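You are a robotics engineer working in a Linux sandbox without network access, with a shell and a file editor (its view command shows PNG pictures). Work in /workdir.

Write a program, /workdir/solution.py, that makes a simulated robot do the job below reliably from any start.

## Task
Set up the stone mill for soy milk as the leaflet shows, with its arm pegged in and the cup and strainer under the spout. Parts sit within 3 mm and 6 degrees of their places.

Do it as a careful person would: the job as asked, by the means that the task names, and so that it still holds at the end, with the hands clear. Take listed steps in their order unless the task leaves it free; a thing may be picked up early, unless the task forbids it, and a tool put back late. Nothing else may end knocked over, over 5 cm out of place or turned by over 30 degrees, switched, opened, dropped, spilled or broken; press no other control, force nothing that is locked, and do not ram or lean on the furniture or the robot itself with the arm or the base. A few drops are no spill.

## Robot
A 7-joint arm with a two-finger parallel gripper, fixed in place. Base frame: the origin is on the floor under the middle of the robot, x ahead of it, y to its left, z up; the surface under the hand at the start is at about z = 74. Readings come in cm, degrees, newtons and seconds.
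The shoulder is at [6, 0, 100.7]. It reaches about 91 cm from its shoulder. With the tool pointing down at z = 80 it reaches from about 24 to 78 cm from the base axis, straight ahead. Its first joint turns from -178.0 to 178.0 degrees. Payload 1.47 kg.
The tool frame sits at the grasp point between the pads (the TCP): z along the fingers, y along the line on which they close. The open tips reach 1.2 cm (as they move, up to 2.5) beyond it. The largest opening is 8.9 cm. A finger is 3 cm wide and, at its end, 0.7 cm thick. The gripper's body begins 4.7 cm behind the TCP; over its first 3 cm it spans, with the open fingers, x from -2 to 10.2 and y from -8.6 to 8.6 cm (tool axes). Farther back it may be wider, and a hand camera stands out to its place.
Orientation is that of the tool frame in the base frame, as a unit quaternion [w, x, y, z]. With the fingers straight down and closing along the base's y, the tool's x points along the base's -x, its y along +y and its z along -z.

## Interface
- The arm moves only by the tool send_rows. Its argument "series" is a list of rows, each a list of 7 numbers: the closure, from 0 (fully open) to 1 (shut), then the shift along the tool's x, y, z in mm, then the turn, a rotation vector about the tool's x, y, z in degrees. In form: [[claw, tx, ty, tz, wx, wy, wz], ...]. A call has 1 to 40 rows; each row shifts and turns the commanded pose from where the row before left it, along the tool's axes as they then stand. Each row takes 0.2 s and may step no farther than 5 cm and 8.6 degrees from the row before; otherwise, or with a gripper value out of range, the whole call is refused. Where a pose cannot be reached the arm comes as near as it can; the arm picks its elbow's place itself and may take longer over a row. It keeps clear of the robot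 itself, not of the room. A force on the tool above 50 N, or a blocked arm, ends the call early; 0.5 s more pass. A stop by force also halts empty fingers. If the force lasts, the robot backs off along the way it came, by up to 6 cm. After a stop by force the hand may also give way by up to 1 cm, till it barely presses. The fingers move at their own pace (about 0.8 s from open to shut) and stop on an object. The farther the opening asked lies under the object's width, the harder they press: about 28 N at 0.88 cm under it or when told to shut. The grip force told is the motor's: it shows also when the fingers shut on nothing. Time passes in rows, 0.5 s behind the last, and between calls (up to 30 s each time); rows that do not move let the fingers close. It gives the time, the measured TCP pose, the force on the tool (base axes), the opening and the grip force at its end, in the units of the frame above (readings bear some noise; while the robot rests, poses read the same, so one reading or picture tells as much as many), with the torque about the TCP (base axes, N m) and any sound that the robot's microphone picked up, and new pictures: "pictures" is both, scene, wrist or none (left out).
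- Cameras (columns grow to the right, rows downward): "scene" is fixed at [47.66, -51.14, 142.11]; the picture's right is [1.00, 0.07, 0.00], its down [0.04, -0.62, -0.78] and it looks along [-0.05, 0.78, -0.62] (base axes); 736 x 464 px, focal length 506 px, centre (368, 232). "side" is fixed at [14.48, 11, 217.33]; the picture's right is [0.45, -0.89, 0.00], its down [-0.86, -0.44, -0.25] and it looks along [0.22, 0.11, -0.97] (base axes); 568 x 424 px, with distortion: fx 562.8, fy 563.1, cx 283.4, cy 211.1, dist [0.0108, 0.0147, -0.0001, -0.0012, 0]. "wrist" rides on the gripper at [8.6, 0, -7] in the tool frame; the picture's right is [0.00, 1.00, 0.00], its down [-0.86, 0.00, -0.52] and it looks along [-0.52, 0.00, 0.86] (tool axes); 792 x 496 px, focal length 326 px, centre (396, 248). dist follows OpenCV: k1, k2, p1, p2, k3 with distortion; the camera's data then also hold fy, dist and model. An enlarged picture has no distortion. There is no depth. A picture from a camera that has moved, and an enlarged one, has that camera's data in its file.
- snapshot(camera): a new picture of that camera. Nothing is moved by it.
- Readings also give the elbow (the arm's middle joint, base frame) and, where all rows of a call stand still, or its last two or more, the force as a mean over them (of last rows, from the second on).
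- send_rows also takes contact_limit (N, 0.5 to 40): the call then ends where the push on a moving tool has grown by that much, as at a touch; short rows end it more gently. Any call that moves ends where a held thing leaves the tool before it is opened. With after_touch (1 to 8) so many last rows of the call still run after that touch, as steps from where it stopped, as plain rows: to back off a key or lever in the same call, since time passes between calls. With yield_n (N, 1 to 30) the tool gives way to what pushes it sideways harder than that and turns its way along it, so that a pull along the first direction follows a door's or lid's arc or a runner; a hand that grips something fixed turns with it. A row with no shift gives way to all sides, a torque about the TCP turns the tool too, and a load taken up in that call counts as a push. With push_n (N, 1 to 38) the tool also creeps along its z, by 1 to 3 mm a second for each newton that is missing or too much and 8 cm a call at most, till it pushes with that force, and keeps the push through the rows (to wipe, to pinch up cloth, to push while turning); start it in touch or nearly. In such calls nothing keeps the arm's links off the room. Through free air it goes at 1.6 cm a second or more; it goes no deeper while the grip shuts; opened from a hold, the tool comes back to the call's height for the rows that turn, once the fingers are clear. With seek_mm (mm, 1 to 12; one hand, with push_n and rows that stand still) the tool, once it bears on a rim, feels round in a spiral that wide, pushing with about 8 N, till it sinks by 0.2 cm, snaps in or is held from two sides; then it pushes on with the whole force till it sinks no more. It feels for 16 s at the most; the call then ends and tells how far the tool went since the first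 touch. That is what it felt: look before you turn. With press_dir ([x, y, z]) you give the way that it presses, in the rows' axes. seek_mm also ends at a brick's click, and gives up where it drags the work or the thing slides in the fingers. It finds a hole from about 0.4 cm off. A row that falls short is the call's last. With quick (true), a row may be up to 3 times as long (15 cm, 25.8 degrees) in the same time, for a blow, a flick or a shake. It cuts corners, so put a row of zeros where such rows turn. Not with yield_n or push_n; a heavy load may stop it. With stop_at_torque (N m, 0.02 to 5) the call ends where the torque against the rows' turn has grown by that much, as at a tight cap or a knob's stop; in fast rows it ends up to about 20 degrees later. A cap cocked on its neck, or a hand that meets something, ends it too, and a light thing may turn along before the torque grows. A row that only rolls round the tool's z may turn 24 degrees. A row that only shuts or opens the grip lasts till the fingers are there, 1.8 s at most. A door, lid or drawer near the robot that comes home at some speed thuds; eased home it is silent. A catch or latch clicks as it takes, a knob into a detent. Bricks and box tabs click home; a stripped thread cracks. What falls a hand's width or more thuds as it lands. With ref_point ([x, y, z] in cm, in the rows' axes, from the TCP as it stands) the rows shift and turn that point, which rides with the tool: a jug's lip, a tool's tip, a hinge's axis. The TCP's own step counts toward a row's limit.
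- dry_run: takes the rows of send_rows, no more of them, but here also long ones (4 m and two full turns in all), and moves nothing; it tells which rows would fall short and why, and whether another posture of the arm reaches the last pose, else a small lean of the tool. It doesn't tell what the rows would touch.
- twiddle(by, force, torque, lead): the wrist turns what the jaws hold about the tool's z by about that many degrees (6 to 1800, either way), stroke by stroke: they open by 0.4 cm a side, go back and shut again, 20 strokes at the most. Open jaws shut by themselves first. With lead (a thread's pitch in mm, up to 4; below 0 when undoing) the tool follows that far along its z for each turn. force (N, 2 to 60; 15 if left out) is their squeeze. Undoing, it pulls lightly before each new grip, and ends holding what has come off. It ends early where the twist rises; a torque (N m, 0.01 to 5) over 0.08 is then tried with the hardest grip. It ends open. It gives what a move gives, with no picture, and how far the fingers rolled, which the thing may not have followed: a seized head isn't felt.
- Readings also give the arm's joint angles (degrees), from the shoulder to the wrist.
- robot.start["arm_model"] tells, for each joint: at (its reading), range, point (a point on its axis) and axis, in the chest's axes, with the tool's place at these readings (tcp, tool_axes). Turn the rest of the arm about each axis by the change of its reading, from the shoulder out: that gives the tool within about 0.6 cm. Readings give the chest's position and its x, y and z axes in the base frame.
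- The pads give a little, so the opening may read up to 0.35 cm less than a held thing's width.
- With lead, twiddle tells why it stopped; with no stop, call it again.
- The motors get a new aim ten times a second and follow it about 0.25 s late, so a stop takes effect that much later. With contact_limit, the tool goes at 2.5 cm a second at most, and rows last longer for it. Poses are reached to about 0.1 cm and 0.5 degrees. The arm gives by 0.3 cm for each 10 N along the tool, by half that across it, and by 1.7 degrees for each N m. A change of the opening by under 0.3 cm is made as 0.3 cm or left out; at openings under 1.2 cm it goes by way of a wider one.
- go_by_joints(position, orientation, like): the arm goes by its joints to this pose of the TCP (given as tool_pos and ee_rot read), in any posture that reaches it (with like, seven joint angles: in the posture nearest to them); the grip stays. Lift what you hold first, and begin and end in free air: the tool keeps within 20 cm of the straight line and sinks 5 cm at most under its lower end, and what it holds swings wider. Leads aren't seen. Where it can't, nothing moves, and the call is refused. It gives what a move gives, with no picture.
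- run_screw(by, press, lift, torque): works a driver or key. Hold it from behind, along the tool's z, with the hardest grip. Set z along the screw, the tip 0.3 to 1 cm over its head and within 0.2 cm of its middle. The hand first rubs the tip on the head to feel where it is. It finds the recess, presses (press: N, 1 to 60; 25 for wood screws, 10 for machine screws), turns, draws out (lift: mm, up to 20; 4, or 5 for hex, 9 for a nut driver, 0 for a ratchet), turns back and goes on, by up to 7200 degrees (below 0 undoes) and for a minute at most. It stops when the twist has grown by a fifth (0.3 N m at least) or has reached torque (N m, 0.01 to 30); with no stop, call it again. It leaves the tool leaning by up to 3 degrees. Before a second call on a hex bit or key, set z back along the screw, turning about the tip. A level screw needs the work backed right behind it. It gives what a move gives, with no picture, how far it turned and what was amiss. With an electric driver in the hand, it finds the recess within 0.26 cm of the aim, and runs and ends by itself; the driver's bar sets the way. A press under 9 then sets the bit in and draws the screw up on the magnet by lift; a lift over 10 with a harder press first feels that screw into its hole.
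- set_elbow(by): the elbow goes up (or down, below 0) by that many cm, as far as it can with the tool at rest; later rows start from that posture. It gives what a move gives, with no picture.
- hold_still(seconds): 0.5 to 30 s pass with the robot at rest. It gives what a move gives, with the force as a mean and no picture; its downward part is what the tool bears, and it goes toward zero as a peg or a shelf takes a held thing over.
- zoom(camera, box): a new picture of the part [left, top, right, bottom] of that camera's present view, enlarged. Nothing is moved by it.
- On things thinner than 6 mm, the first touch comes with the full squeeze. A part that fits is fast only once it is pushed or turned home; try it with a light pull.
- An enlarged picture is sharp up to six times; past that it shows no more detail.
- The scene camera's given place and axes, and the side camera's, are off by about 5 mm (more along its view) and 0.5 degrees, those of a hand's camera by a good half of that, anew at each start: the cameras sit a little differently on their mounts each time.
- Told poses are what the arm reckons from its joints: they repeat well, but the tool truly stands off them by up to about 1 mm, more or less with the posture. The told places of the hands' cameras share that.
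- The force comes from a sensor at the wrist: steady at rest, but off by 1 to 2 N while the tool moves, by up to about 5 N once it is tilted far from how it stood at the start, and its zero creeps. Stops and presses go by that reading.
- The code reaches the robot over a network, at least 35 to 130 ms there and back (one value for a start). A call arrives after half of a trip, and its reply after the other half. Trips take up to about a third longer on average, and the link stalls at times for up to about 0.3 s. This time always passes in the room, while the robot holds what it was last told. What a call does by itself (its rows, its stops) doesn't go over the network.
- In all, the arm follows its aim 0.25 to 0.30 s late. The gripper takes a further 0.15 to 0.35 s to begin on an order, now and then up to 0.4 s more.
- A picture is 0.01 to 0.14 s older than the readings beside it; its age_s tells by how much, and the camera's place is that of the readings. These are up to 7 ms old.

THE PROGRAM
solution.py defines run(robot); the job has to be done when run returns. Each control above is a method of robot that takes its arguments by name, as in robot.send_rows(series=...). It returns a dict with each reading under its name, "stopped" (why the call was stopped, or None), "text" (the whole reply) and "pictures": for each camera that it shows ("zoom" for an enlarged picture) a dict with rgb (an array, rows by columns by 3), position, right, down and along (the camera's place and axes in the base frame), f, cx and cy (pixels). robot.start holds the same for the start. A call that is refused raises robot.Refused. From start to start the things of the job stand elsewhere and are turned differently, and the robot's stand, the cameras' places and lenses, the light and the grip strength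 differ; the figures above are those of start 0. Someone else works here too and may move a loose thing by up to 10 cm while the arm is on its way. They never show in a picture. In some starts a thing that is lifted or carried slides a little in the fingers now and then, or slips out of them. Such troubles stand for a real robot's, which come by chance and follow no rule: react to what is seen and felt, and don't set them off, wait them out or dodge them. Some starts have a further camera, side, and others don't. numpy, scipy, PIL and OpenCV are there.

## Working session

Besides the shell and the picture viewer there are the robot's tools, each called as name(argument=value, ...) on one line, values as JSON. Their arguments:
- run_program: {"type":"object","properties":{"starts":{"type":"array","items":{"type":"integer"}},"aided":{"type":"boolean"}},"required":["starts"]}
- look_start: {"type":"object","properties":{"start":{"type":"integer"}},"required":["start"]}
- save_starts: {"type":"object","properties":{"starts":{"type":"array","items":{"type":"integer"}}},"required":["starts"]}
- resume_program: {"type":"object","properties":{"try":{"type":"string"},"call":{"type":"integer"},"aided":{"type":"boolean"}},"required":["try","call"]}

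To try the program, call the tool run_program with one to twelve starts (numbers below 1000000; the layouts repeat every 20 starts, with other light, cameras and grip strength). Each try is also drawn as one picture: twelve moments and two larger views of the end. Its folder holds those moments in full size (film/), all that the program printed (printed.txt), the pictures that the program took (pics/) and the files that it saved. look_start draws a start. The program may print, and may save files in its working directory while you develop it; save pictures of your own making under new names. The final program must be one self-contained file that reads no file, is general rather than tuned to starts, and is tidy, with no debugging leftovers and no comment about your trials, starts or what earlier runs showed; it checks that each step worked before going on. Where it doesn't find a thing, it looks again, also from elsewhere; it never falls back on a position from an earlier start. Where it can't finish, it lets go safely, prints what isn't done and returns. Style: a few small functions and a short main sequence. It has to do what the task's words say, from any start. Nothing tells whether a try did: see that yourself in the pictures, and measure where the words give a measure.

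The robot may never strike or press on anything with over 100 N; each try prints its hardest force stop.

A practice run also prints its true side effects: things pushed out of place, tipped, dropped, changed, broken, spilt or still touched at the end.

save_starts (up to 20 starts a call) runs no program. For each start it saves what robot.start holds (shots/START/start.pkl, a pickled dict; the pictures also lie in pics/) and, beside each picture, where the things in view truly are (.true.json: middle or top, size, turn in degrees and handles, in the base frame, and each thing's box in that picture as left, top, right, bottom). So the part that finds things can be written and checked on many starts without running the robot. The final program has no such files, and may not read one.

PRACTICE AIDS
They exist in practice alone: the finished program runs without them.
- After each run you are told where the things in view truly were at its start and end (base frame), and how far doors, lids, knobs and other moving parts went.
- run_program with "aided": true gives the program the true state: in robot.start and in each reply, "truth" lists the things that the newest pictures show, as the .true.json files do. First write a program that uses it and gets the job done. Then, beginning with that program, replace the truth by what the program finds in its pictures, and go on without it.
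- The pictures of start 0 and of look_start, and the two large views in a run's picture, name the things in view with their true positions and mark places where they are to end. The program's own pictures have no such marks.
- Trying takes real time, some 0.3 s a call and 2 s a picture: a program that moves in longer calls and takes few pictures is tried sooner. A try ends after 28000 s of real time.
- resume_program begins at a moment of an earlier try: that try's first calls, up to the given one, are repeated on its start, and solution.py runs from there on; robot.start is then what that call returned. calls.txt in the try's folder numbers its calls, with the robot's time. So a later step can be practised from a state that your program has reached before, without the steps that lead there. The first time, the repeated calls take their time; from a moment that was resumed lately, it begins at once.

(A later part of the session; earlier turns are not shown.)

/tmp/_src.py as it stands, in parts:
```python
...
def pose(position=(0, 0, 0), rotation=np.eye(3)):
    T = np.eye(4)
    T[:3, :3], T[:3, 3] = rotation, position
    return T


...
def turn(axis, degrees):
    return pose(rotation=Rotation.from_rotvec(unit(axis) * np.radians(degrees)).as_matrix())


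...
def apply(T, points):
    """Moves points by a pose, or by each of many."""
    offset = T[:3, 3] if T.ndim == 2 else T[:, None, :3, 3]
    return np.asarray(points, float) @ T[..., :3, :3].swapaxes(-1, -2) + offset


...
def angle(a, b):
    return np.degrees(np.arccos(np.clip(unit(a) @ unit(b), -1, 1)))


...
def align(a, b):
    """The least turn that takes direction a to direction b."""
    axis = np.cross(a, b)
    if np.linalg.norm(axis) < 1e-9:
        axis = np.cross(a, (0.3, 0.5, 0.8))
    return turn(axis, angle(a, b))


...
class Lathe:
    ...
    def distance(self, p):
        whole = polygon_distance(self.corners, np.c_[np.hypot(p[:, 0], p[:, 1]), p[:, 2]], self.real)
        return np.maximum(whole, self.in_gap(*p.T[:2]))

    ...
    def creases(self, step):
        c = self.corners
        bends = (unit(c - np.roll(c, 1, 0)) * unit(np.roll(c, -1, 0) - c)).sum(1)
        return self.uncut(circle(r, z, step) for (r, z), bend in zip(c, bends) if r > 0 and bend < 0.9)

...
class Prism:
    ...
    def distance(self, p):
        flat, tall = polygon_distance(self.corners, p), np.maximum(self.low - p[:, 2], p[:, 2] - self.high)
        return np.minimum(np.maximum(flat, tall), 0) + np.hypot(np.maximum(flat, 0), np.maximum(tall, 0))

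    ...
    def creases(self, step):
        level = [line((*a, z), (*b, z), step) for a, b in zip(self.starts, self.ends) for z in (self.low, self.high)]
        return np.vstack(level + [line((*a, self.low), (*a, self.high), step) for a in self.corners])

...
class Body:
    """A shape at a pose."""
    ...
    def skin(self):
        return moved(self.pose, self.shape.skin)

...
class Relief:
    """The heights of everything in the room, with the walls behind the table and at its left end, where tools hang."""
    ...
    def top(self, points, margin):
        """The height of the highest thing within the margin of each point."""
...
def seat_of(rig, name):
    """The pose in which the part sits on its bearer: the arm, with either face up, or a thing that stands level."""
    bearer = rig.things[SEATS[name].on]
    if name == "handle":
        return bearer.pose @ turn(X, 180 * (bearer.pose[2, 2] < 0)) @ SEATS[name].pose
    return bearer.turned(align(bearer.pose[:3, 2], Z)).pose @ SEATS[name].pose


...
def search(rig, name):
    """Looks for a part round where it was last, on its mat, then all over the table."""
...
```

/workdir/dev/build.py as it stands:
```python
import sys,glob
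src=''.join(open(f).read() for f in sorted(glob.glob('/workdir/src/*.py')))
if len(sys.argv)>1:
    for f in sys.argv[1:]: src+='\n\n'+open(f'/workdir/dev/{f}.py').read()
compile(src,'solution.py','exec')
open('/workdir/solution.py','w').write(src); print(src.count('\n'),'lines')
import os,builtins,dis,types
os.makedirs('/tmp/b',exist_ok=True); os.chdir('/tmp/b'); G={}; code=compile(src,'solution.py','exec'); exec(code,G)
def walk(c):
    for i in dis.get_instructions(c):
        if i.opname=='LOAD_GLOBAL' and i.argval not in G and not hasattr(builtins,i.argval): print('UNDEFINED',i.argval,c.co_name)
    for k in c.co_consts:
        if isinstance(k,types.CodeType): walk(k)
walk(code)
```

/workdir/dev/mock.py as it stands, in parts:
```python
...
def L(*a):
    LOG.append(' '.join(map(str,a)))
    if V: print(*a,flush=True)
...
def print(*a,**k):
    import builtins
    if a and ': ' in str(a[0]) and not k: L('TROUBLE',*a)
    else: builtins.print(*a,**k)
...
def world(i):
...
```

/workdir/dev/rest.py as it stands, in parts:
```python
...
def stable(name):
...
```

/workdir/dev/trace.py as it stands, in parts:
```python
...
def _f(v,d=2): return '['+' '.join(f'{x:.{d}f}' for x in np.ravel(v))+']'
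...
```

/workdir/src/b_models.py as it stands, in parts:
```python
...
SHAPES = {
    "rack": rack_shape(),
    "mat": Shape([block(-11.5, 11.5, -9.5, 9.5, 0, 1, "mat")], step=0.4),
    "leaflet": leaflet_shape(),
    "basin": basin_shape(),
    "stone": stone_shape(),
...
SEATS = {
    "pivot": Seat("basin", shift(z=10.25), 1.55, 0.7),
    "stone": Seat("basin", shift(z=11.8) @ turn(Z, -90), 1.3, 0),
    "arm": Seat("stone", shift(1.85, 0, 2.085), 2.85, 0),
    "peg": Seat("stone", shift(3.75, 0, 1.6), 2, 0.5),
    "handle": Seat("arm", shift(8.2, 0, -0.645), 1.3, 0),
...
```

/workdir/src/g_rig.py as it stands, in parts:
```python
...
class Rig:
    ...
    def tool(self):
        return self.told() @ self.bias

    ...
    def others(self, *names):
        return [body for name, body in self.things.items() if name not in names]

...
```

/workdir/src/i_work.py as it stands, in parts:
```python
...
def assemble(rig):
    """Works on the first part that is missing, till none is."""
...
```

resume_program(try="027_start1015", call=570, aided=true)

```text
start 1015: the program ran to its end; ended at 1286 s after 135 calls; force stops 0; side effects: none; picture: runs/030_start1015/film.png
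truly, at the start (base frame, cm): stone mill basin middle [51.1, 6.9, 79.9], turned 15.0 degrees; brass pivot middle [33.2, 34.2, 74.6], turned 94.0 degrees; top millstone middle [49.3, 33.0, 77.5], turned 153.0 degrees; mill arm middle [52.4, 48.0, 74.7], turned 125.0 degrees; locking peg middle [35.6, 46.7, 75.6], turned 75.0 degrees; mill handle middle [37.9, 29.4, 78.6], turned -158.0 degrees; bean hopper middle [49.5, -13.5, 77.4], turned -114.0 degrees; soy milk cup middle [48.9, -24.7, 77.6], turned 167.0 degrees; pulp strainer middle [38.7, -31.8, 76.7], turned -114.0 degrees; bamboo spout middle [36.6, -13.6, 76.2], turned 142.0 degrees; green draining board middle [43.6, 37.7, 75.2], turned -68.0 degrees
truly, at the end (base frame, cm): stone mill basin middle [51.1, 6.9, 79.9], turned 15.0 degrees; top millstone middle [46.9, 5.8, 88.3], turned -75.0 degrees; mill arm middle [48.7, -0.7, 87.7], turned -74.0 degrees; locking peg middle [48.0, 2.1, 89.5], turned -148.0 degrees; mill handle middle [49.6, -4.1, 90.6], turned 167.0 degrees; bean hopper middle [46.9, 5.8, 91.7], turned -65.0 degrees; soy milk cup middle [60.2, 9.4, 78.2], turned -148.0 degrees; pulp strainer middle [60.2, 9.3, 80.3], turned 6.0 degrees; bamboo spout middle [55.9, 8.2, 84.3], turned 16.0 degrees; green draining board middle [43.6, 37.7, 75.2], turned -68.0 degrees
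```

```bash
cd /workdir; cat > /tmp/st2.py <<'E'
import re,glob,numpy as np
for d in sorted(glob.glob('/workdir/runs/0[12][0-9]_start*')):
    try: L=open(d+'/log.txt').read().split('\n')
    except: continue
    b=None; part=None
    for k,l in enumerate(L):
        m=re.search(r'basin \[(.*?)\]$',l)
        if m and 'mounting' in l: b=np.array(m[1].split(),float)
        m=re.search(r'take_hold (\w+)',l)
        if m: part=m[1]; c0=int(re.search(r'c(\d+)',l)[1]); src=[x for x in L[:k] if f'seen {part}' in x][-1:]
        if 'slipped out' in l and b is not None:
            nx=[x for x in L[k:k+40] if f'seen {part} True' in x][:1]
            if nx and src:
                g=lambda s:np.array(re.search(r'truth\[(.*?)\]',s)[1].split(),float) if 'truth' in s else np.array(re.search(r'\[(.*?)\]',s)[1].split(),float)
                p,s=g(nx[0]),g(src[0]); print(d[14:],part,'from r=%.0f'%np.linalg.norm((s-b)[:2]),'to r=%.0f'%np.linalg.norm((p-b)[:2]),'z %.1f'%p[2],'moved %.0f'%np.linalg.norm((p-s)[:2]),re.search(r'tilt \S+',nx[0])[0])
E
python3 /tmp/st2.py; sed -n 60,120p dev/mock.py
```

```text
013_start13 arm from r=37 to r=17 z 75.2 moved 50 tilt 89.8
013_start2 stone from r=25 to r=25 z 77.5 moved 0 tilt 0.2
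015_start33 pivot from r=33 to r=36 z 74.6 moved 4 tilt 149.2
015_start33 stone from r=21 to r=21 z 77.5 moved 0 tilt 5.0
015_start33 peg from r=33 to r=39 z 74.6 moved 15 tilt 90.2
016_start47 stone from r=22 to r=13 z 76.5 moved 9 tilt 0.1
016_start49 stone from r=21 to r=21 z 77.5 moved 0 tilt 0.1
016_start49 peg from r=41 to r=36 z 74.6 moved 26 tilt 66.5
016_start49 handle from r=36 to r=28 z 75.1 moved 16 tilt 90.4
016_start50 pivot from r=34 to r=11 z 74.6 moved 31 tilt 89.7
018_start111 stone from r=0 to r=0 z 88.3 moved 0 tilt 0.3
018_start112 arm from r=7 to r=85 z 4.4 moved 78 tilt 11.8
018_start113 arm from r=7 to r=14 z 79.0 moved 15 tilt 102.6
018_start119 arm from r=38 to r=35 z 75.7 moved 6 tilt 0.1
019_start202 pivot from r=38 to r=65 z 0.6 moved 28 tilt 72.4
019_start212 arm from r=47 to r=47 z 74.7 moved 0 tilt 0.1
020_start202 pivot from r=53 to r=22 z 75.6 moved 31 tilt 90.4
020_start202 stone from r=25 to r=25 z 77.5 moved 0 tilt 1.0
020_start202 stone from r=25 to r=25 z 77.5 moved 0 tilt 0.5
020_start305 arm from r=37 to r=33 z 76.3 moved 4 tilt 23.9
020_start314 strainer from r=40 to r=36 z 76.7 moved 5 tilt 0.2
020_start314 strainer from r=36 to r=34 z 76.7 moved 3 tilt 0.1
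020_start49 pivot from r=44 to r=43 z 76.4 moved 2 tilt 179.9
020_start49 stone from r=21 to r=21 z 77.5 moved 0 tilt 0.1
021_start228 handle from r=45 to r=23 z 78.6 moved 23 tilt 0.1
021_start237 peg from r=42 to r=18 z 74.6 moved 25 tilt 89.8
023_start565 strainer from r=39 to r=22 z 76.5 moved 46 tilt 66.5
025_start710 hopper from r=20 to r=14 z 76.4 moved 13 tilt 71.6
025_start710 spout from r=36 to r=36 z 76.2 moved 0 tilt 0.1
025_start717 pivot from r=37 to r=11 z 75.4 moved 27 tilt 179.7
025_start717 arm from r=40 to r=28 z 75.7 moved 14 tilt 0.2
025_start717 handle from r=30 to r=21 z 75.1 moved 9 tilt 90.4
025_start719 pivot from r=43 to r=22 z 74.6 moved 21 tilt 89.9
025_start719 pivot from r=22 to r=22 z 74.6 moved 2 tilt 90.0
025_start719 stone from r=30 to r=30 z 77.5 moved 0 tilt 0.2
026_start119 peg from r=37 to r=37 z 75.6 moved 16 tilt 90.2
026_start202 spout from r=23 to r=26 z 76.2 moved 9 tilt 91.6
026_start314 arm from r=35 to r=26 z 75.7 moved 11 tilt 1.2
026_start314 handle from r=31 to r=32 z 75.1 moved 2 tilt 90.5
026_start742 pivot from r=34 to r=16 z 74.6 moved 45 tilt 90.4
026_start787 pivot from r=38 to r=39 z 75.6 moved 4 tilt 89.4
026_start787 pivot from r=40 to r=15 z 74.6 moved 48 tilt 89.9
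026_start787 strainer from r=39 to r=22 z 76.7 moved 24 tilt 0.2
026_start787 spout from r=30 to r=21 z 76.2 moved 10 tilt 0.5
027_start1008 handle from r=45 to r=21 z 75.1 moved 25 tilt 90.0
027_start1010 peg from r=38 to r=36 z 74.6 moved 9 tilt 89.8
027_start1010 cup from r=35 to r=27 z 76.7 moved 13 tilt 85.3
027_start1010 spout from r=36 to r=32 z 76.2 moved 5 tilt 0.1
027_start1015 arm from r=43 to r=29 z 74.7 moved 20 tilt 0.1
027_start1015 spout from r=22 to r=11 z 75.2 moved 13 tilt 0.4
027_start1016 pivot from r=22 to r=21 z 75.6 moved 1 tilt 90.0
027_start1016 peg from r=37 to r=49 z 74.6 moved 14 tilt 89.9
027_start1019 arm from r=38 to r=38 z 75.7 moved 0 tilt 0.9
027_start1019 spout from r=25 to r=26 z 76.2 moved 1 tilt 0.4
_pl=plan
def plan(rig,name,*sites):
    r=_pl(rig,name,*sites); L('plan',name,len(sites),f'{r[0]:.2f}',*((f'g {r[1].cost:.2f} w {r[1].width} gap {r[1].gap} tilt {angle((r[2][0]@r[1].tool)[:3,2],-Z):.0f} beta {angle(r[1].tool[:3,2],-Z):.0f} at',_f(r[1].tool[:3,3])) if r[1] else ())); return r
def print(*a,**k):
    import builtins
    if a and ': ' in str(a[0]) and not k: L('TROUBLE',*a)
    else: builtins.print(*a,**k)
_ti=Trouble.__init__
Trouble.__init__=lambda s,m:(L('TROUBLE',m),None)[1]
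survey_parts=lambda *a:None
def world(i):
    cal,G=pickle.load(open(f'/workdir/dev/gt{i}.pkl','rb')); Tb,F,wh=pickle.load(open(f'/workdir/dev/room{i}.pkl','rb'))
    W={n:Body(SHAPES[n],T) for n,T in (F|G).items()}
    for n in PINS:
        p=W[n].skin()[:,:3]; d=np.min([p[:,2]-74,W['rack'].distance(p)])
        if i==2 and n=='pivot': W[n]=Body(SHAPES[n],pose(-.12*W['rack'].pose[:3,1])@W[n].pose)
        if d<0 and abs(W[n].pose[2,2])<.5: W[n]=Body(SHAPES[n],shift(z=-d)@W[n].pose)
    rig=Rig(Mock(start_of(i))); rig.table=Tb; rig.things=W
    rig.reading=rig.robot.out(); return rig
if __name__=='__main__':
  for i in map(int,args):
    LOG.clear(); rig=world(i); t0=time.process_time(); res=[]
    for n in SEATS:
        k=len(LOG); ok=True
        missing=lambda rig:[] if n in rig.mounted else [n]
        try: assemble(rig)
        except Trouble: ok=False
        odd=[l[8:] if 'TROUBLE' in l else l[:12] for l in LOG[k:] if l[:4] in('TROU','PARK','SHOR')]
        cost=[l.split()[3] for l in LOG[k:] if l.startswith('plan')]
        if odd or not ok or float(cost[0])>4: res.append(f'{n}{"" if ok else " FAILED"} {cost[:5]} {odd[:4]}')
        if not ok: break
    pickle.dump(rig.robot.swings,open(f'/tmp/swings{i}.pkl','wb'))
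    print(i,f'{time.process_time()-t0:.0f}s {rig.robot.n} calls',*res,sep=' | ',flush=True)
```

```bash
cd /workdir; cat > dev/near.py <<'E'
# mock of a part fallen close to the mill: python3 dev/near.py [-v] seeds...
exec(open('/workdir/dev/rest.py').read().split("if __name__=='__main__':")[0])
_do=draw_out
def draw_out(rig):
    a=rig.tool(); _do(rig); d=np.linalg.norm((rig.tool()-a)[:2,3])
    if d>.3: L(f'TROUBLE drew {d:.0f}')
    P=apply(rig.tool()@rig.held.pose,rig.held.shape.creases[::2,:3]); C=(P[:,None]+np.arange(3,18,.5)[:,None]*Z).reshape(-1,3)
    if P[:,2].min()<78 and min(rig.things[n].distance(C).min() for n in ('basin',*rig.mounted))<0: L('TROUBLE COVERED')
ST={}
for i in map(int,args):
    R=np.random.default_rng(i); rig=world(i%20); LOG.clear(); name=list(SEATS)[R.integers(9)]
    if name not in ST: ST[name]=stable(name)
    sh=SHAPES[name]; w=np.array([s for s,_ in ST[name]]); d=ST[name][R.choice(len(w),p=w/w.sum())][1]
    if name in('stone','cup','strainer','spout','hopper') and R.random()<.6 or name=='stone': d=-Z
    for n in SEATS:
        if n==name: break
        rig.things[n]=Body(SHAPES[n],seat_of(rig,n)); rig.mounted.add(n)
    B=rig.things['basin']
    while True:
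        p=apply(B.pose,turn(Z,R.uniform(0,360))[:3,0]*R.uniform(9.5,15)); T=turn(Z,R.uniform(0,360))@align(d+1e-6,-Z)@pose(-sh.centre)
        low=Relief(rig.table,[rig.things['mat'],rig.things['rack']]); x,y,_=apply(B.back,p)
        p[2]=75.6 if -8.2<x<17 and abs(y)<6.5 else low.top(p[None],.45)[0]
        T=pose(p-(apply(T,sh.creases[:,:3])[:,2].min()-.02)*Z)@T; S=Body(sh,T).skin()[:,:3]
        if min(b.distance(S).min() for b in rig.others(name))>-.03: break
    rig.things[name]=Body(sh,T); ok=True; t0=time.process_time()
    missing=lambda rig:[] if name in rig.mounted else [name]
    try: assemble(rig)
    except Trouble: ok=False
    odd=[l[8:] if 'TROUBLE' in l else l[:6] for l in LOG if l[:4] in('TROU','PARK','SHOR')]
    print(i,name,f'tilt {angle(d,-Z):.0f}',_f(apply(B.back,p),1),'ok' if ok else 'FAILED',f'{time.process_time()-t0:.0f}s',len(odd),odd[:5],flush=True)
E
(timeout 560 python3 dev/near.py $(seq 0 2 60) > /tmp/r1.txt 2>&1 & timeout 560 python3 dev/near.py $(seq 1 2 61) > /tmp/r2.txt 2>&1; wait); cat /tmp/r1.txt /tmp/r2.txt | cut -c1-200
```

```text
0 strainer tilt 0 [12.8 -5.5 1.6] ok 3s 0 []
2 strainer tilt 67 [-6.9 -10.5 0.0] ok 3s 0 []
4 cup tilt 85 [11.2 6.2 1.6] ok 3s 0 []
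6 handle tilt 90 [6.4 -12.2 -0.0] ok 3s 0 []
8 cup tilt 0 [3.4 -13.9 -0.0] ok 4s 0 []
10 cup tilt 85 [7.3 9.9 -0.0] ok 51s 4 ['SHORT ', 'SHORT ', 'PARKED', 'PARKED']
12 hopper tilt 0 [4.9 10.3 0.0] ok 3s 1 ['drew 1']
14 stone tilt 0 [6.8 12.2 -0.0] ok 9s 0 []
16 handle tilt 90 [1.4 -11.7 0.0] ok 20s 3 ['drew 2', 'SHORT ', 'PARKED']
18 spout tilt 0 [-7.8 -10.0 -0.0] ok 12s 2 ['drag True', 'drag True']
20 spout tilt 0 [-11.6 -1.7 -0.0] ok 38s 1 ['PARKED']
22 cup tilt 0 [-6.9 -9.9 0.0] ok 3s 0 []
24 peg tilt 90 [-11.0 -5.6 0.0] ok 35s 1 ['PARKED']
26 strainer tilt 0 [-3.2 -13.6 -0.0] ok 3s 0 []
28 hopper tilt 180 [10.5 -10.3 -0.0] ok 7s 1 ['PARKED']
30 pivot tilt 90 [7.6 -8.4 -0.0] ok 51s 1 ['PARKED']
32 strainer tilt 0 [-5.9 11.9 0.0] ok 3s 0 []
34 pivot tilt 90 [0.6 13.1 -0.0] ok 5s 0 []
36 peg tilt 90 [-12.4 -0.9 0.0] ok 13s 1 ['PARKED']
38 arm tilt 180 [-2.4 -12.8 -0.0] ok 7s 0 []
40 hopper tilt 73 [-1.2 -10.0 -0.0] FAILED 44s 21 ['drag False', 'PARKED', 'drag False', "the fingers can't get at it", 'drag False']
42 pivot tilt 90 [8.4 -10.3 0.0] ok 5s 0 []
44 cup tilt 0 [5.9 9.7 0.0] ok 3s 1 ['drew 1']
46 handle tilt 90 [-1.8 12.8 -0.0] ok 3s 0 []
48 stone tilt 0 [-4.5 -12.3 -0.0] ok 10s 1 ['drew 2']
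50 strainer tilt 0 [-1.5 14.9 -0.0] ok 3s 0 []
52 spout tilt 0 [-7.7 5.7 1.6] ok 4s 1 ['drew 4']
1 handle tilt 90 [9.1 11.6 -0.0] ok 4s 0 []
3 strainer tilt 67 [-11.5 5.4 -0.0] ok 12s 1 ['PARKED']
5 cup tilt 0 [-2.2 9.5 -0.0] ok 3s 1 ['drew 3']
7 spout tilt 90 [1.7 11.0 -0.0] ok 80s 10 ['drag True', 'drag True', 'drag True', 'drag True', 'drag True']
9 peg tilt 90 [-11.0 -8.3 -0.0] ok 10s 1 ['PARKED']
11 stone tilt 0 [3.5 12.0 -0.0] ok 8s 1 ['drew 2']
13 spout tilt 135 [-0.7 9.9 0.0] FAILED 27s 19 ['drag False', "the fingers can't get at it", 'drag False', "the fingers can't get at it", 'drag False']
15 spout tilt 0 [-2.2 -11.2 0.0] ok 43s 2 ['drew 3', 'PARKED']
17 cup tilt 0 [-11.6 5.6 -0.0] ok 17s 4 ['drag True', 'drag True', 'drag True', 'drag True']
19 hopper tilt 0 [10.4 4.1 1.6] ok 3s 1 ['drew 2']
```

```bash
cd /workdir; cp -r src /tmp/src_v10; python3 dev/build.py; awk 'length>120' solution.py; grep -n "print(\|open(\|truth\|pickle\|start [0-9]\|trial\|TODO" solution.py; grep -n "#" solution.py; python3 -m pyflakes solution.py 2>&1 | head; sed -n 1,60p solution.py
```

```text
1915 lines
1913:        print(f"Stopped: {trouble!r}.")
1915:    print(f"Not seen in place: {', '.join(missing(rig))}." if missing(rig) else "The mill is set up.")
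21:# ---------------------------------------------------------------- geometry
284:# ---------------------------------------------------------------- the things of the job
290:# Log of red and of blue over green, against the table top: the two means, their spreads and their correlation.
415:# In the leaflet's order: what each part sits on, its pose there, how deep it goes in, how far it may be let fall.
438:# ---------------------------------------------------------------- measuring in pictures
593:# ---------------------------------------------------------------- finding things
829:# ---------------------------------------------------------------- the arm's joints
839:        self.low[5] = 0  # The wrist bends one way only, so that it never flips with a load.
895:# ---------------------------------------------------------------- planning
922:                # Close work keeps farther from the walls than the ways to it must, so that it can be got to.
966:        # The camera should look towards the end that goes in first, at the part's origin, rather than stand over it.
967:        # The spout is taken by its ends only to right it.
1044:# ---------------------------------------------------------------- the robot and what it knows
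1212:# ---------------------------------------------------------------- looking
1511:# ---------------------------------------------------------------- handling parts
1692:            # A firm push on the handle would tip the stone, and one on the spout would turn it in the fingers.
python3.13: No module named pyflakes
"""Sets up the stone mill as its leaflet shows.

Each thing has a model that is fitted to the wrist camera's pictures. Part by part, the robot plans a grasp that serves
both where the part lies and at its seat, measures it in the fingers, feels it in, and looks whether it sits.
Lengths are in cm, poses are 4 x 4 matrices. The main sequence is at the end.
"""
from collections import Counter, namedtuple
from contextlib import suppress
from functools import lru_cache
from itertools import product

import cv2
import numpy as np
from scipy.ndimage import gaussian_filter1d
from scipy.spatial.transform import Rotation

X, Y, Z = np.eye(3)
GRAZE = 0.07


# ---------------------------------------------------------------- geometry

def unit(v):
    v = np.asarray(v, float)
    return v / (np.linalg.norm(v, axis=-1, keepdims=True) + 1e-12)


def pose(position=(0, 0, 0), rotation=np.eye(3)):
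    T = np.eye(4)
    T[:3, :3], T[:3, 3] = rotation, position
    return T


def shift(x=0.0, y=0.0, z=0.0):
    return pose((x, y, z))


def turn(axis, degrees):
    return pose(rotation=Rotation.from_rotvec(unit(axis) * np.radians(degrees)).as_matrix())


def inverse(T):
    return pose(-T[:3, :3].T @ T[:3, 3], T[:3, :3].T)


def rigid(T):
    """The pose cleared of rounding errors, which would grow from one product to the next."""
    left, _, right = np.linalg.svd(T[:3, :3])
    return pose(T[:3, 3], left @ right)


def apply(T, points):
    """Moves points by a pose, or by each of many."""
    offset = T[:3, 3] if T.ndim == 2 else T[:, None, :3, 3]
    return np.asarray(points, float) @ T[..., :3, :3].swapaxes(-1, -2) + offset


def small_move(step):
    return pose(step[:3], Rotation.from_rotvec(step[3:]).as_matrix())
```

run_program(starts=[2000,2002,2003,2005,2007,2009,2011,2014,2015,2017,2018,2019])

```text
start 2000: the program ran to its end; ended at 972 s after 520 calls; force stops 0; side effects: none; picture: runs/031_start2000/film.png
truly, at the start (base frame, cm): stone mill basin middle [48.8, 34.7, 79.9], turned 77.0 degrees; brass pivot middle [15.5, 47.3, 76.4], turned 47.0 degrees; top millstone middle [23.1, 52.4, 77.5], turned -125.0 degrees; mill arm middle [15.3, 56.1, 76.5], turned -125.0 degrees; locking peg middle [26.6, 45.4, 76.2], turned 72.0 degrees; mill handle middle [19.9, 44.6, 78.6], turned -15.0 degrees; bean hopper middle [63.5, 16.9, 77.4], turned 120.0 degrees; soy milk cup middle [69.0, 3.3, 77.6], turned 62.0 degrees; pulp strainer middle [65.4, -6.7, 76.2], turned -173.0 degrees; bamboo spout middle [55.3, 13.3, 76.2], turned 80.0 degrees; green draining board middle [60.9, 7.0, 74.5], turned -47.0 degrees
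truly, at the end (base frame, cm): stone mill basin middle [48.8, 34.7, 79.9], turned 77.0 degrees; brass pivot middle [47.8, 30.5, 85.6], turned 15.0 degrees; top millstone middle [47.8, 30.6, 88.3], turned -13.0 degrees; mill arm middle [54.3, 29.1, 87.7], turned -13.0 degrees; locking peg middle [51.5, 29.8, 89.5], turned 30.0 degrees; mill handle middle [57.7, 28.3, 90.6], turned -58.0 degrees; bean hopper middle [47.9, 30.6, 91.7], turned 137.0 degrees; soy milk cup middle [51.0, 44.0, 78.2], turned 124.0 degrees; pulp strainer middle [51.1, 44.1, 80.3], turned -95.0 degrees; bamboo spout middle [49.8, 39.6, 84.3], turned 77.0 degrees; green draining board middle [60.9, 7.0, 74.5], turned -47.0 degrees
The mill is set up.

start 2002: the program ran to its end; ended at 1028 s after 554 calls; force stops 0; side effects: none; picture: runs/031_start2002/film.png
truly, at the start (base frame, cm): stone mill basin middle [44.7, 32.1, 79.9], turned 63.0 degrees; brass pivot middle [28.1, 63.5, 74.6], turned 50.0 degrees; top millstone middle [30.3, 49.9, 77.5], turned -141.0 degrees; mill arm middle [17.7, 47.2, 75.7], turned -103.0 degrees; locking peg middle [19.1, 63.0, 76.2], turned -8.0 degrees; mill handle middle [31.8, 61.8, 75.4], turned 130.0 degrees; bean hopper middle [59.2, 18.0, 77.4], turned 84.0 degrees; soy milk cup middle [75.1, 10.4, 77.6], turned -83.0 degrees; pulp strainer middle [61.6, 1.5, 76.7], turned 59.0 degrees; bamboo spout middle [55.7, 9.4, 76.2], turned -6.0 degrees; green draining board middle [66.3, 8.8, 74.5], turned -41.0 degrees
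truly, at the end (base frame, cm): stone mill basin middle [44.7, 32.1, 79.9], turned 63.0 degrees; brass pivot middle [42.6, 28.3, 85.6], turned -178.0 degrees; top millstone middle [42.6, 28.3, 88.3], turned -28.0 degrees; mill arm middle [48.5, 25.3, 87.7], turned -27.0 degrees; locking peg middle [45.9, 26.7, 89.5], turned -139.0 degrees; mill handle middle [51.6, 23.8, 90.6], turned 33.0 degrees; bean hopper middle [42.6, 28.4, 91.7], turned 71.0 degrees; soy milk cup middle [49.1, 40.4, 78.2], turned -112.0 degrees; pulp strainer middle [49.1, 40.5, 80.3], turned 122.0 degrees; bamboo spout middle [46.9, 36.6, 84.3], turned 62.0 degrees; green draining board middle [66.3, 8.8, 74.5], turned -41.0 degrees
The mill is set up.

start 2003: the program ran to its end; ended at 899 s after 492 calls; force stops 0; side effects: none; picture: runs/031_start2003/film.png
truly, at the start (base frame, cm): stone mill basin middle [40.3, -1.1, 79.9], turned -162.0 degrees; brass pivot middle [32.2, 29.9, 76.4], turned 18.0 degrees; top millstone middle [48.7, 19.3, 77.5], turned -175.0 degrees; mill arm middle [49.3, 28.1, 75.5], turned -5.0 degrees; locking peg middle [48.9, 33.1, 76.2], turned 91.0 degrees; mill handle middle [34.2, 36.6, 78.6], turned 57.0 degrees; bean hopper middle [42.2, -25.9, 77.4], turned 110.0 degrees; soy milk cup middle [49.8, -42.1, 77.2], turned 81.0 degrees; pulp strainer middle [29.4, -40.8, 76.7], turned 137.0 degrees; bamboo spout middle [30.2, -22.9, 76.2], turned 59.0 degrees; green draining board middle [38.7, -34.3, 74.5], turned -89.0 degrees
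truly, at the end (base frame, cm): stone mill basin middle [40.3, -1.1, 79.9], turned -162.0 degrees; brass pivot middle [44.5, 0.2, 85.6], turned -1.0 degrees; top millstone middle [44.6, 0.1, 88.3], turned 107.0 degrees; mill arm middle [42.5, 6.5, 87.7], turned 109.0 degrees; locking peg middle [43.6, 3.7, 89.5], turned 93.0 degrees; mill handle middle [41.3, 9.8, 90.6], turned 24.0 degrees; bean hopper middle [44.6, 0.1, 91.7], turned 142.0 degrees; soy milk cup middle [31.4, -4.0, 78.2], turned -52.0 degrees; pulp strainer middle [31.3, -4.0, 80.3], turned -10.0 degrees; bamboo spout middle [35.6, -2.6, 84.3], turned -162.0 degrees; green draining board middle [38.7, 25.4, 75.2], turned -92.0 degrees
The mill is set up.

start 2005: the program ran to its end; ended at 1145 s after 604 calls; force stops 0; side effects: none; picture: runs/031_start2005/film.png
truly, at the start (base frame, cm): stone mill basin middle [52.2, -7.3, 79.9], turned 3.0 degrees; brass pivot middle [44.4, 18.0, 76.4], turned -50.0 degrees; top millstone middle [54.3, 13.5, 77.3], turned -24.0 degrees; mill arm middle [46.6, 29.2, 76.1], turned -134.0 degrees; locking peg middle [35.2, 30.9, 74.6], turned -25.0 degrees; mill handle middle [43.1, 13.4, 78.6], turned 139.0 degrees; bean hopper middle [55.3, -35.5, 76.3], turned -103.0 degrees; soy milk cup middle [51.4, -49.7, 77.6], turned 103.0 degrees; pulp strainer middle [33.5, -44.4, 76.3], turned 113.0 degrees; bamboo spout middle [37.2, -31.8, 76.2], turned 127.0 degrees; green draining board middle [44.6, 21.6, 75.2], turned -101.0 degrees
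truly, at the end (base frame, cm): stone mill basin middle [52.2, -7.3, 79.9], turned 3.0 degrees; brass pivot middle [47.9, -7.4, 85.6], turned -42.0 degrees; top millstone middle [47.9, -7.4, 88.3], turned -87.0 degrees; mill arm middle [48.2, -14.0, 87.7], turned -88.0 degrees; locking peg middle [48.1, -11.1, 89.5], turned -117.0 degrees; mill handle middle [48.3, -17.5, 90.6], turned 94.0 degrees; bean hopper middle [47.8, -7.5, 91.7], turned -27.0 degrees; soy milk cup middle [61.5, -6.8, 78.2], turned -179.0 degrees; pulp strainer middle [61.6, -6.8, 80.3], turned -177.0 degrees; bamboo spout middle [57.1, -7.0, 84.3], turned 3.0 degrees; green draining board middle [43.9, -40.6, 74.5], turned -80.0 degrees
The mill is set up.

start 2007: the program ran to its end; ended at 850 s after 491 calls; force stops 0; side effects: none; picture: runs/031_start2007/film.png
truly, at the start (base frame, cm): stone mill basin middle [43.3, 43.1, 79.9], turned 35.0 degrees; brass pivot middle [12.2, 67.3, 76.4], turned 34.0 degrees; top millstone middle [34.8, 61.7, 77.3], turned -169.0 degrees; mill arm middle [16.0, 60.0, 75.7], turned 44.0 degrees; locking peg middle [27.9, 67.3, 76.2], turned 47.0 degrees; mill handle middle [10.2, 71.0, 77.6], turned 66.0 degrees; bean hopper middle [57.6, 32.4, 77.4], turned -173.0 degrees; soy milk cup middle [74.8, 19.2, 77.2], turned 138.0 degrees; pulp strainer middle [63.7, 10.1, 76.7], turned 94.0 degrees; bamboo spout middle [55.2, 15.3, 76.2], turned 154.0 degrees; green draining board middle [18.6, 62.3, 75.2], turned -45.0 degrees
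truly, at the end (base frame, cm): stone mill basin middle [43.3, 43.1, 79.9], turned 35.0 degrees; brass pivot middle [39.7, 40.6, 85.6], turned -1.0 degrees; top millstone middle [39.7, 40.6, 88.3], turned -55.0 degrees; mill arm middle [43.5, 35.1, 87.7], turned -56.0 degrees; locking peg middle [41.8, 37.4, 89.5], turned -58.0 degrees; mill handle middle [45.4, 32.3, 90.6], turned 9.0 degrees; bean hopper middle [39.6, 40.6, 91.7], turned -154.0 degrees; soy milk cup middle [51.0, 48.5, 78.2], turned 164.0 degrees; pulp strainer middle [51.1, 48.6, 80.3], turned 158.0 degrees; bamboo spout middle [47.5, 46.0, 84.3], turned 35.0 degrees; green draining board middle [60.9, 22.8, 74.5], turned -38.0 degrees
The mill is set up.

start 2009: the program ran to its end; ended at 925 s after 502 calls; force stops 0; side effects: none; picture: runs/031_start2009/film.png
truly, at the start (base frame, cm): stone mill basin middle [53.0, 37.9, 79.9], turned 27.0 degrees; brass pivot middle [8.3, 53.6, 75.4], turned 28.0 degrees; top millstone middle [29.2, 42.9, 77.5], turned -70.0 degrees; mill arm middle [15.8, 47.4, 75.7], turned -6.0 degrees; locking peg middle [18.7, 63.2, 75.6], turned -33.0 degrees; mill handle middle [22.8, 61.1, 78.6], turned -33.0 degrees; bean hopper middle [62.7, 21.4, 77.4], turned 57.0 degrees; soy milk cup middle [73.2, 13.4, 77.6], turned 116.0 degrees; pulp strainer middle [62.1, 5.5, 76.7], turned 28.0 degrees; bamboo spout middle [71.3, 0.0, 75.9], turned -134.0 degrees; green draining board middle [23.2, 52.6, 75.2], turned -47.0 degrees
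truly, at the end (base frame, cm): stone mill basin middle [53.0, 37.9, 79.9], turned 27.0 degrees; brass pivot middle [49.2, 36.0, 85.6], turned -29.0 degrees; top millstone middle [49.2, 36.1, 88.3], turned -63.0 degrees; mill arm middle [52.2, 30.2, 87.7], turned -63.0 degrees; locking peg middle [50.9, 32.8, 89.5], turned 96.0 degrees; mill handle middle [53.7, 27.1, 90.6], turned -80.0 degrees; bean hopper middle [49.3, 36.1, 91.7], turned 39.0 degrees; soy milk cup middle [61.4, 42.3, 78.2], turned 143.0 degrees; pulp strainer middle [61.5, 42.3, 80.3], turned 56.0 degrees; bamboo spout middle [57.5, 40.3, 84.3], turned 28.0 degrees; green draining board middle [65.9, 12.1, 74.5], turned -47.0 degrees
The mill is set up.

start 2011: the program ran to its end; ended at 809 s after 467 calls; force stops 0; side effects: none; picture: runs/031_start2011/film.png
truly, at the start (base frame, cm): stone mill basin middle [40.9, 35.2, 79.9], turned -115.0 degrees; brass pivot middle [12.1, 57.1, 76.4], turned 58.0 degrees; top millstone middle [28.8, 50.8, 77.5], turned 146.0 degrees; mill arm middle [20.7, 60.3, 76.1], turned 5.0 degrees; locking peg middle [5.6, 54.6, 75.6], turned 123.0 degrees; mill handle middle [19.6, 40.2, 78.6], turned -129.0 degrees; bean hopper middle [57.0, 19.4, 77.4], turned -106.0 degrees; soy milk cup middle [64.5, 5.3, 77.6], turned -47.0 degrees; pulp strainer middle [58.6, -1.0, 76.7], turned 83.0 degrees; bamboo spout middle [51.2, 12.5, 76.2], turned -48.0 degrees; green draining board middle [58.8, 11.2, 74.5], turned -48.0 degrees
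truly, at the end (base frame, cm): stone mill basin middle [40.9, 35.2, 79.9], turned -115.0 degrees; brass pivot middle [42.8, 39.2, 85.6], turned 13.0 degrees; top millstone middle [42.9, 39.2, 88.3], turned 155.0 degrees; mill arm middle [36.9, 42.0, 87.7], turned 155.0 degrees; locking peg middle [39.5, 40.9, 89.5], turned 78.0 degrees; mill handle middle [33.8, 43.4, 90.6], turned -139.0 degrees; bean hopper middle [42.9, 39.1, 91.7], turned -71.0 degrees; soy milk cup middle [37.0, 26.7, 78.2], turned -102.0 degrees; pulp strainer middle [36.9, 26.7, 80.3], turned -32.0 degrees; bamboo spout middle [38.7, 30.6, 84.3], turned -115.0 degrees; green draining board middle [58.8, 11.2, 74.5], turned -48.0 degrees
The mill is set up.

start 2014: the program ran to its end; ended at 1194 s after 660 calls; force stops 0; side effects: none; picture: runs/031_start2014/film.png
truly, at the start (base frame, cm): stone mill basin middle [49.5, 3.4, 79.9], turned 20.0 degrees; brass pivot middle [32.2, 40.4, 76.4], turned 126.0 degrees; top millstone middle [48.9, 26.4, 77.5], turned 13.0 degrees; mill arm middle [31.8, 33.9, 75.7], turned 33.0 degrees; locking peg middle [37.8, 46.1, 75.6], turned -131.0 degrees; mill handle middle [27.1, 26.5, 75.1], turned 84.0 degrees; bean hopper middle [45.2, -18.3, 77.4], turned -173.0 degrees; soy milk cup middle [45.9, -28.3, 77.6], turned -111.0 degrees; pulp strainer middle [32.1, -35.4, 76.7], turned -116.0 degrees; bamboo spout middle [34.5, -17.8, 76.2], turned 28.0 degrees
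truly, at the end (base frame, cm): stone mill basin middle [49.5, 3.5, 79.9], turned 20.0 degrees; brass pivot middle [45.4, 2.0, 85.6], turned -100.0 degrees; top millstone middle [45.4, 2.1, 88.3], turned -70.0 degrees; mill arm middle [47.7, -4.1, 87.7], turned -70.0 degrees; locking peg middle [46.7, -1.3, 89.5], turned 172.0 degrees; mill handle middle [49.0, -7.4, 90.6], turned 14.0 degrees; bean hopper middle [45.4, 2.1, 91.7], turned -140.0 degrees; soy milk cup middle [58.4, 6.7, 78.2], turned -74.0 degrees; pulp strainer middle [58.5, 6.7, 80.3], turned -66.0 degrees; bamboo spout middle [54.4, 5.2, 84.3], turned 20.0 degrees; green draining board middle [41.0, 36.0, 75.2], turned -94.0 degrees; stone mill leaflet middle [76.9, 11.6, 87.3], turned -92.0 degrees
The mill is set up.

start 2015: the program ran to its end; ended at 931 s after 514 calls; force stops 0; side effects: none; picture: runs/031_start2015/film.png
truly, at the start (base frame, cm): stone mill basin middle [51.1, 6.9, 79.9], turned 15.0 degrees; brass pivot middle [33.2, 34.2, 74.6], turned 94.0 degrees; top millstone middle [49.3, 33.0, 77.5], turned 153.0 degrees; mill arm middle [52.5, 48.0, 74.7], turned 125.0 degrees; locking peg middle [35.6, 46.7, 75.6], turned 75.0 degrees; mill handle middle [37.9, 29.4, 78.6], turned -158.0 degrees; bean hopper middle [49.5, -13.5, 77.4], turned -114.0 degrees; soy milk cup middle [48.9, -24.7, 77.6], turned 167.0 degrees; pulp strainer middle [38.7, -31.8, 76.7], turned -114.0 degrees; bamboo spout middle [36.6, -13.6, 76.2], turned 142.0 degrees; green draining board middle [44.2, -23.3, 74.5], turned -93.0 degrees
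truly, at the end (base frame, cm): stone mill basin middle [51.1, 6.9, 79.9], turned 15.0 degrees; brass pivot middle [46.9, 5.8, 85.6], turned 0.0 degrees; top millstone middle [46.9, 5.8, 88.3], turned -75.0 degrees; mill arm middle [48.7, -0.6, 87.7], turned -74.0 degrees; locking peg middle [47.8, 2.2, 89.5], turned -148.0 degrees; mill handle middle [49.6, -4.0, 90.6], turned 158.0 degrees; bean hopper middle [46.9, 5.8, 91.7], turned -68.0 degrees; soy milk cup middle [60.1, 9.4, 78.2], turned -117.0 degrees; pulp strainer middle [60.2, 9.3, 80.3], turned -69.0 degrees; bamboo spout middle [55.9, 8.2, 84.3], turned 16.0 degrees; green draining board middle [44.2, -23.3, 74.5], turned -93.0 degrees; stone mill leaflet middle [82.4, -2.7, 87.3], turned -82.0 degrees
The mill is set up.

start 2017: the program ran to its end; ended at 888 s after 496 calls; force stops 0; side effects: none; picture: runs/031_start2017/film.png
truly, at the start (base frame, cm): stone mill basin middle [52.8, 39.6, 79.9], turned -104.0 degrees; brass pivot middle [19.9, 59.5, 76.4], turned -133.0 degrees; top millstone middle [29.6, 60.9, 77.5], turned -135.0 degrees; mill arm middle [21.2, 66.8, 76.2], turned 45.0 degrees; locking peg middle [14.9, 60.7, 75.6], turned 0.0 degrees; mill handle middle [24.5, 49.6, 78.6], turned 125.0 degrees; bean hopper middle [72.1, 19.8, 77.4], turned -16.0 degrees; soy milk cup middle [82.1, 17.5, 77.2], turned -146.0 degrees; pulp strainer middle [65.5, 7.4, 76.7], turned 32.0 degrees; bamboo spout middle [60.6, 17.4, 76.2], turned -47.0 degrees
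truly, at the end (base frame, cm): stone mill basin middle [52.8, 39.6, 79.9], turned -104.0 degrees; brass pivot middle [53.9, 43.9, 85.6], turned -163.0 degrees; top millstone middle [54.0, 43.9, 88.3], turned 167.0 degrees; mill arm middle [47.5, 45.4, 87.7], turned 167.0 degrees; locking peg middle [50.3, 44.8, 89.5], turned 59.0 degrees; mill handle middle [44.2, 46.2, 90.6], turned 110.0 degrees; bean hopper middle [53.9, 43.8, 91.7], turned 1.0 degrees; soy milk cup middle [50.6, 30.4, 78.2], turned -81.0 degrees; pulp strainer middle [50.7, 30.4, 80.3], turned -41.0 degrees; bamboo spout middle [51.5, 34.8, 84.3], turned -104.0 degrees; green draining board middle [68.2, 16.3, 74.5], turned -47.0 degrees
The mill is set up.

start 2018: the program ran to its end; ended at 840 s after 473 calls; force stops 0; side effects: none; picture: runs/031_start2018/film.png
truly, at the start (base frame, cm): stone mill basin middle [44.8, 36.3, 79.9], turned -153.0 degrees; brass pivot middle [12.3, 58.1, 76.4], turned 138.0 degrees; top millstone middle [28.6, 56.3, 77.5], turned -51.0 degrees; mill arm middle [21.8, 72.0, 74.7], turned -36.0 degrees; locking peg middle [15.4, 52.5, 75.6], turned -130.0 degrees; mill handle middle [31.4, 48.2, 75.1], turned -116.0 degrees; bean hopper middle [58.1, 20.5, 77.4], turned -21.0 degrees; soy milk cup middle [69.9, 9.0, 77.6], turned 32.0 degrees; pulp strainer middle [59.0, 3.9, 76.7], turned 168.0 degrees; bamboo spout middle [50.8, 16.9, 76.2], turned 121.0 degrees
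truly, at the end (base frame, cm): stone mill basin middle [44.8, 36.3, 79.9], turned -153.0 degrees; brass pivot middle [48.8, 38.2, 85.6], turned 116.0 degrees; top millstone middle [48.8, 38.2, 88.3], turned 117.0 degrees; mill arm middle [45.9, 44.1, 87.7], turned 116.0 degrees; locking peg middle [47.2, 41.5, 89.5], turned 53.0 degrees; mill handle middle [44.3, 47.1, 90.6], turned -136.0 degrees; bean hopper middle [48.9, 38.2, 91.7], turned 6.0 degrees; soy milk cup middle [36.4, 32.0, 78.2], turned 103.0 degrees; pulp strainer middle [36.4, 32.0, 80.3], turned 15.0 degrees; bamboo spout middle [40.4, 34.1, 84.3], turned -154.0 degrees; green draining board middle [18.2, 56.4, 75.2], turned -41.0 degrees
The mill is set up.

start 2019: the program ran to its end; ended at 836 s after 480 calls; force stops 0; side effects: none; picture: runs/031_start2019/film.png
truly, at the start (base frame, cm): stone mill basin middle [44.8, 39.8, 79.9], turned -165.0 degrees; brass pivot middle [14.7, 66.4, 76.4], turned 95.0 degrees; top millstone middle [21.2, 50.9, 77.5], turned -139.0 degrees; mill arm middle [11.7, 46.2, 75.7], turned 174.0 degrees; locking peg middle [20.5, 63.8, 74.6], turned -141.0 degrees; mill handle middle [27.6, 46.5, 77.6], turned -160.0 degrees; bean hopper middle [59.5, 16.5, 77.4], turned -59.0 degrees; soy milk cup middle [61.1, -1.7, 77.6], turned 89.0 degrees; pulp strainer middle [53.8, 4.0, 76.7], turned 43.0 degrees; bamboo spout middle [50.1, 16.0, 76.2], turned -103.0 degrees
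truly, at the end (base frame, cm): stone mill basin middle [44.8, 39.8, 79.9], turned -165.0 degrees; brass pivot middle [49.0, 40.9, 85.6], turned 45.0 degrees; top millstone middle [48.9, 40.8, 88.3], turned 105.0 degrees; mill arm middle [47.2, 47.2, 87.7], turned 105.0 degrees; locking peg middle [47.9, 44.4, 89.5], turned -83.0 degrees; mill handle middle [46.3, 50.5, 90.6], turned -176.0 degrees; bean hopper middle [48.9, 40.7, 91.7], turned -29.0 degrees; soy milk cup middle [35.6, 37.4, 78.2], turned -136.0 degrees; pulp strainer middle [35.6, 37.5, 80.3], turned 164.0 degrees; bamboo spout middle [39.9, 38.6, 84.3], turned -165.0 degrees; green draining board middle [58.5, 8.8, 74.5], turned -59.0 degrees
The mill is set up.
```

```bash
cd /workdir; md5sum solution.py; cat src/*.py | md5sum
ls runs/031_start2014; cat runs/031_start2014/printed.txt; head -5 runs/031_start2014/calls.txt; grep -il "thud\|left the tool" -r runs/031_start2014 | head
cat > dev/check.py <<'E'
# measures true end states: rows of "start bx by byaw | x y z per part (stone, arm, spout with yaw)"
import sys,numpy as np
P=[('pivot',0,0,85.65),('stone',0,0,88.35),('arm',0,-6.65,87.7),('peg',0,-3.75,89.55),('handle',0,-10.05,90.6),('hopper',0,0,91.7),('cup',13.8,0,78.2),('strainer',13.8,0,80.3),('spout',9.39,0,84.3)]
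for l in open(sys.argv[1]):
    g=[np.array(s.split(),float) for s in l.split('|')]; s,bx,by,a=g[0]; r=np.radians(a)
    R=np.array([[np.cos(r),-np.sin(r)],[np.sin(r),np.cos(r)]]); o=np.array([bx,by])-R@(4.35,0)
    d={n:10*np.linalg.norm(v[:3]-np.r_[o+R@(x,y),z]) for (n,x,y,z),v in zip(P,g[1:])}
    w=max(abs((v[3]-a+90*(n!='spout')+180)%360-180) for (n,*_),v in zip(P,g[1:]) if len(v)>3)
    print(int(s),' '.join(f'{n} {e:.1f}' for n,e in d.items()),f'| worst {max(d.values()):.1f} mm, {w:.0f} deg')
E
cat > /tmp/r031.txt <<'E'
2000 48.8 34.7 77|47.8 30.5 85.6|47.8 30.6 88.3 -13|54.3 29.1 87.7 -13|51.5 29.8 89.5|57.7 28.3 90.6|47.9 30.6 91.7|51.0 44.0 78.2|51.1 44.1 80.3|49.8 39.6 84.3 77
2002 44.7 32.1 63|42.6 28.3 85.6|42.6 28.3 88.3 -28|48.5 25.3 87.7 -27|45.9 26.7 89.5|51.6 23.8 90.6|42.6 28.4 91.7|49.1 40.4 78.2|49.1 40.5 80.3|46.9 36.6 84.3 62
2003 40.3 -1.1 -162|44.5 0.2 85.6|44.6 0.1 88.3 107|42.5 6.5 87.7 109|43.6 3.7 89.5|41.3 9.8 90.6|44.6 0.1 91.7|31.4 -4.0 78.2|31.3 -4.0 80.3|35.6 -2.6 84.3 -162
2005 52.2 -7.3 3|47.9 -7.4 85.6|47.9 -7.4 88.3 -87|48.2 -14.0 87.7 -88|48.1 -11.1 89.5|48.3 -17.5 90.6|47.8 -7.5 91.7|61.5 -6.8 78.2|61.6 -6.8 80.3|57.1 -7.0 84.3 3
2007 43.3 43.1 35|39.7 40.6 85.6|39.7 40.6 88.3 -55|43.5 35.1 87.7 -56|41.8 37.4 89.5|45.4 32.3 90.6|39.6 40.6 91.7|51.0 48.5 78.2|51.1 48.6 80.3|47.5 46.0 84.3 35
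2009 53.0 37.9 27|49.2 36.0 85.6|49.2 36.1 88.3 -63|52.2 30.2 87.7 -63|50.9 32.8 89.5|53.7 27.1 90.6|49.3 36.1 91.7|61.4 42.3 78.2|61.5 42.3 80.3|57.5 40.3 84.3 28
2011 40.9 35.2 -115|42.8 39.2 85.6|42.9 39.2 88.3 155|36.9 42.0 87.7 155|39.5 40.9 89.5|33.8 43.4 90.6|42.9 39.1 91.7|37.0 26.7 78.2|36.9 26.7 80.3|38.7 30.6 84.3 -115
2014 49.5 3.5 20|45.4 2.0 85.6|45.4 2.1 88.3 -70|47.7 -4.1 87.7 -70|46.7 -1.3 89.5|49.0 -7.4 90.6|45.4 2.1 91.7|58.4 6.7 78.2|58.5 6.7 80.3|54.4 5.2 84.3 20
2015 51.1 6.9 15|46.9 5.8 85.6|46.9 5.8 88.3 -75|48.7 -0.6 87.7 -74|47.8 2.2 89.5|49.6 -4.0 90.6|46.9 5.8 91.7|60.1 9.4 78.2|60.2 9.3 80.3|55.9 8.2 84.3 16
2017 52.8 39.6 -104|53.9 43.9 85.6|54.0 43.9 88.3 167|47.5 45.4 87.7 167|50.3 44.8 89.5|44.2 46.2 90.6|53.9 43.8 91.7|50.6 30.4 78.2|50.7 30.4 80.3|51.5 34.8 84.3 -104
2018 44.8 36.3 -153|48.8 38.2 85.6|48.8 38.2 88.3 117|45.9 44.1 87.7 116|47.2 41.5 89.5|44.3 47.1 90.6|48.9 38.2 91.7|36.4 32.0 78.2|36.4 32.0 80.3|40.4 34.1 84.3 -154
2019 44.8 39.8 -165|49.0 40.9 85.6|48.9 40.8 88.3 105|47.2 47.2 87.7 105|47.9 44.4 89.5|46.3 50.5 90.6|48.9 40.7 91.7|35.6 37.4 78.2|35.6 37.5 80.3|39.9 38.6 84.3 -165
E
python3 dev/check.py /tmp/r031.txt
```

```text
e7d25fa2f72c4214df2a6e09552259bc  solution.py
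e7d25fa2f72c4214df2a6e09552259bc  -
calls.txt
film
film.png
pics
printed.txt
solution.py
The mill is set up.
1 4.4 s go_by_joints
2 6.0 s go_by_joints
3 7.1 s hold_still
4 7.1 s zoom
5 8.5 s go_by_joints
runs/031_start2014/pics/202_zoom.png
2000 pivot 0.7 stone 1.5 arm 1.3 peg 1.9 handle 1.3 hopper 1.6 cup 1.2 strainer 2.6 spout 1.3 | worst 2.6 mm, 0 deg
2002 pivot 1.5 stone 1.5 arm 1.8 peg 2.5 handle 1.6 hopper 2.2 cup 1.6 strainer 1.1 spout 0.9 | worst 2.5 mm, 1 deg
2003 pivot 0.9 stone 2.2 arm 1.4 peg 3.4 handle 0.3 hopper 2.2 cup 0.9 strainer 0.2 spout 1.1 | worst 3.4 mm, 1 deg
2005 pivot 1.4 stone 1.4 arm 1.7 peg 1.9 handle 1.0 hopper 0.6 cup 1.4 strainer 0.4 spout 1.4 | worst 1.9 mm, 1 deg
2007 pivot 0.6 stone 0.6 arm 0.8 peg 1.7 handle 1.2 hopper 1.4 cup 0.5 strainer 1.0 spout 0.7 | worst 1.7 mm, 1 deg
2009 pivot 1.2 stone 2.0 arm 2.1 peg 2.3 handle 1.3 hopper 2.5 cup 1.1 strainer 1.4 spout 1.1 | worst 2.5 mm, 1 deg
2011 pivot 1.0 stone 1.8 arm 1.9 peg 2.4 handle 1.7 hopper 1.7 cup 1.1 strainer 0.6 spout 0.8 | worst 2.4 mm, 0 deg
2014 pivot 0.5 stone 1.0 arm 1.4 peg 2.2 handle 1.5 hopper 0.9 cup 0.4 strainer 1.2 spout 1.7 | worst 2.2 mm, 0 deg
2015 pivot 0.6 stone 0.6 arm 0.9 peg 1.0 handle 1.2 hopper 0.3 cup 1.4 strainer 0.5 spout 0.7 | worst 1.4 mm, 1 deg
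2017 pivot 1.1 stone 1.7 arm 1.0 peg 1.2 handle 1.1 hopper 0.5 cup 0.9 strainer 1.9 spout 1.2 | worst 1.9 mm, 1 deg
2018 pivot 1.5 stone 1.5 arm 2.6 peg 2.6 handle 2.3 hopper 2.4 cup 0.2 strainer 0.2 spout 1.3 | worst 2.6 mm, 1 deg
2019 pivot 0.6 stone 1.7 arm 1.7 peg 2.0 handle 1.7 hopper 2.5 cup 0.9 strainer 1.6 spout 1.1 | worst 2.5 mm, 0 deg
```

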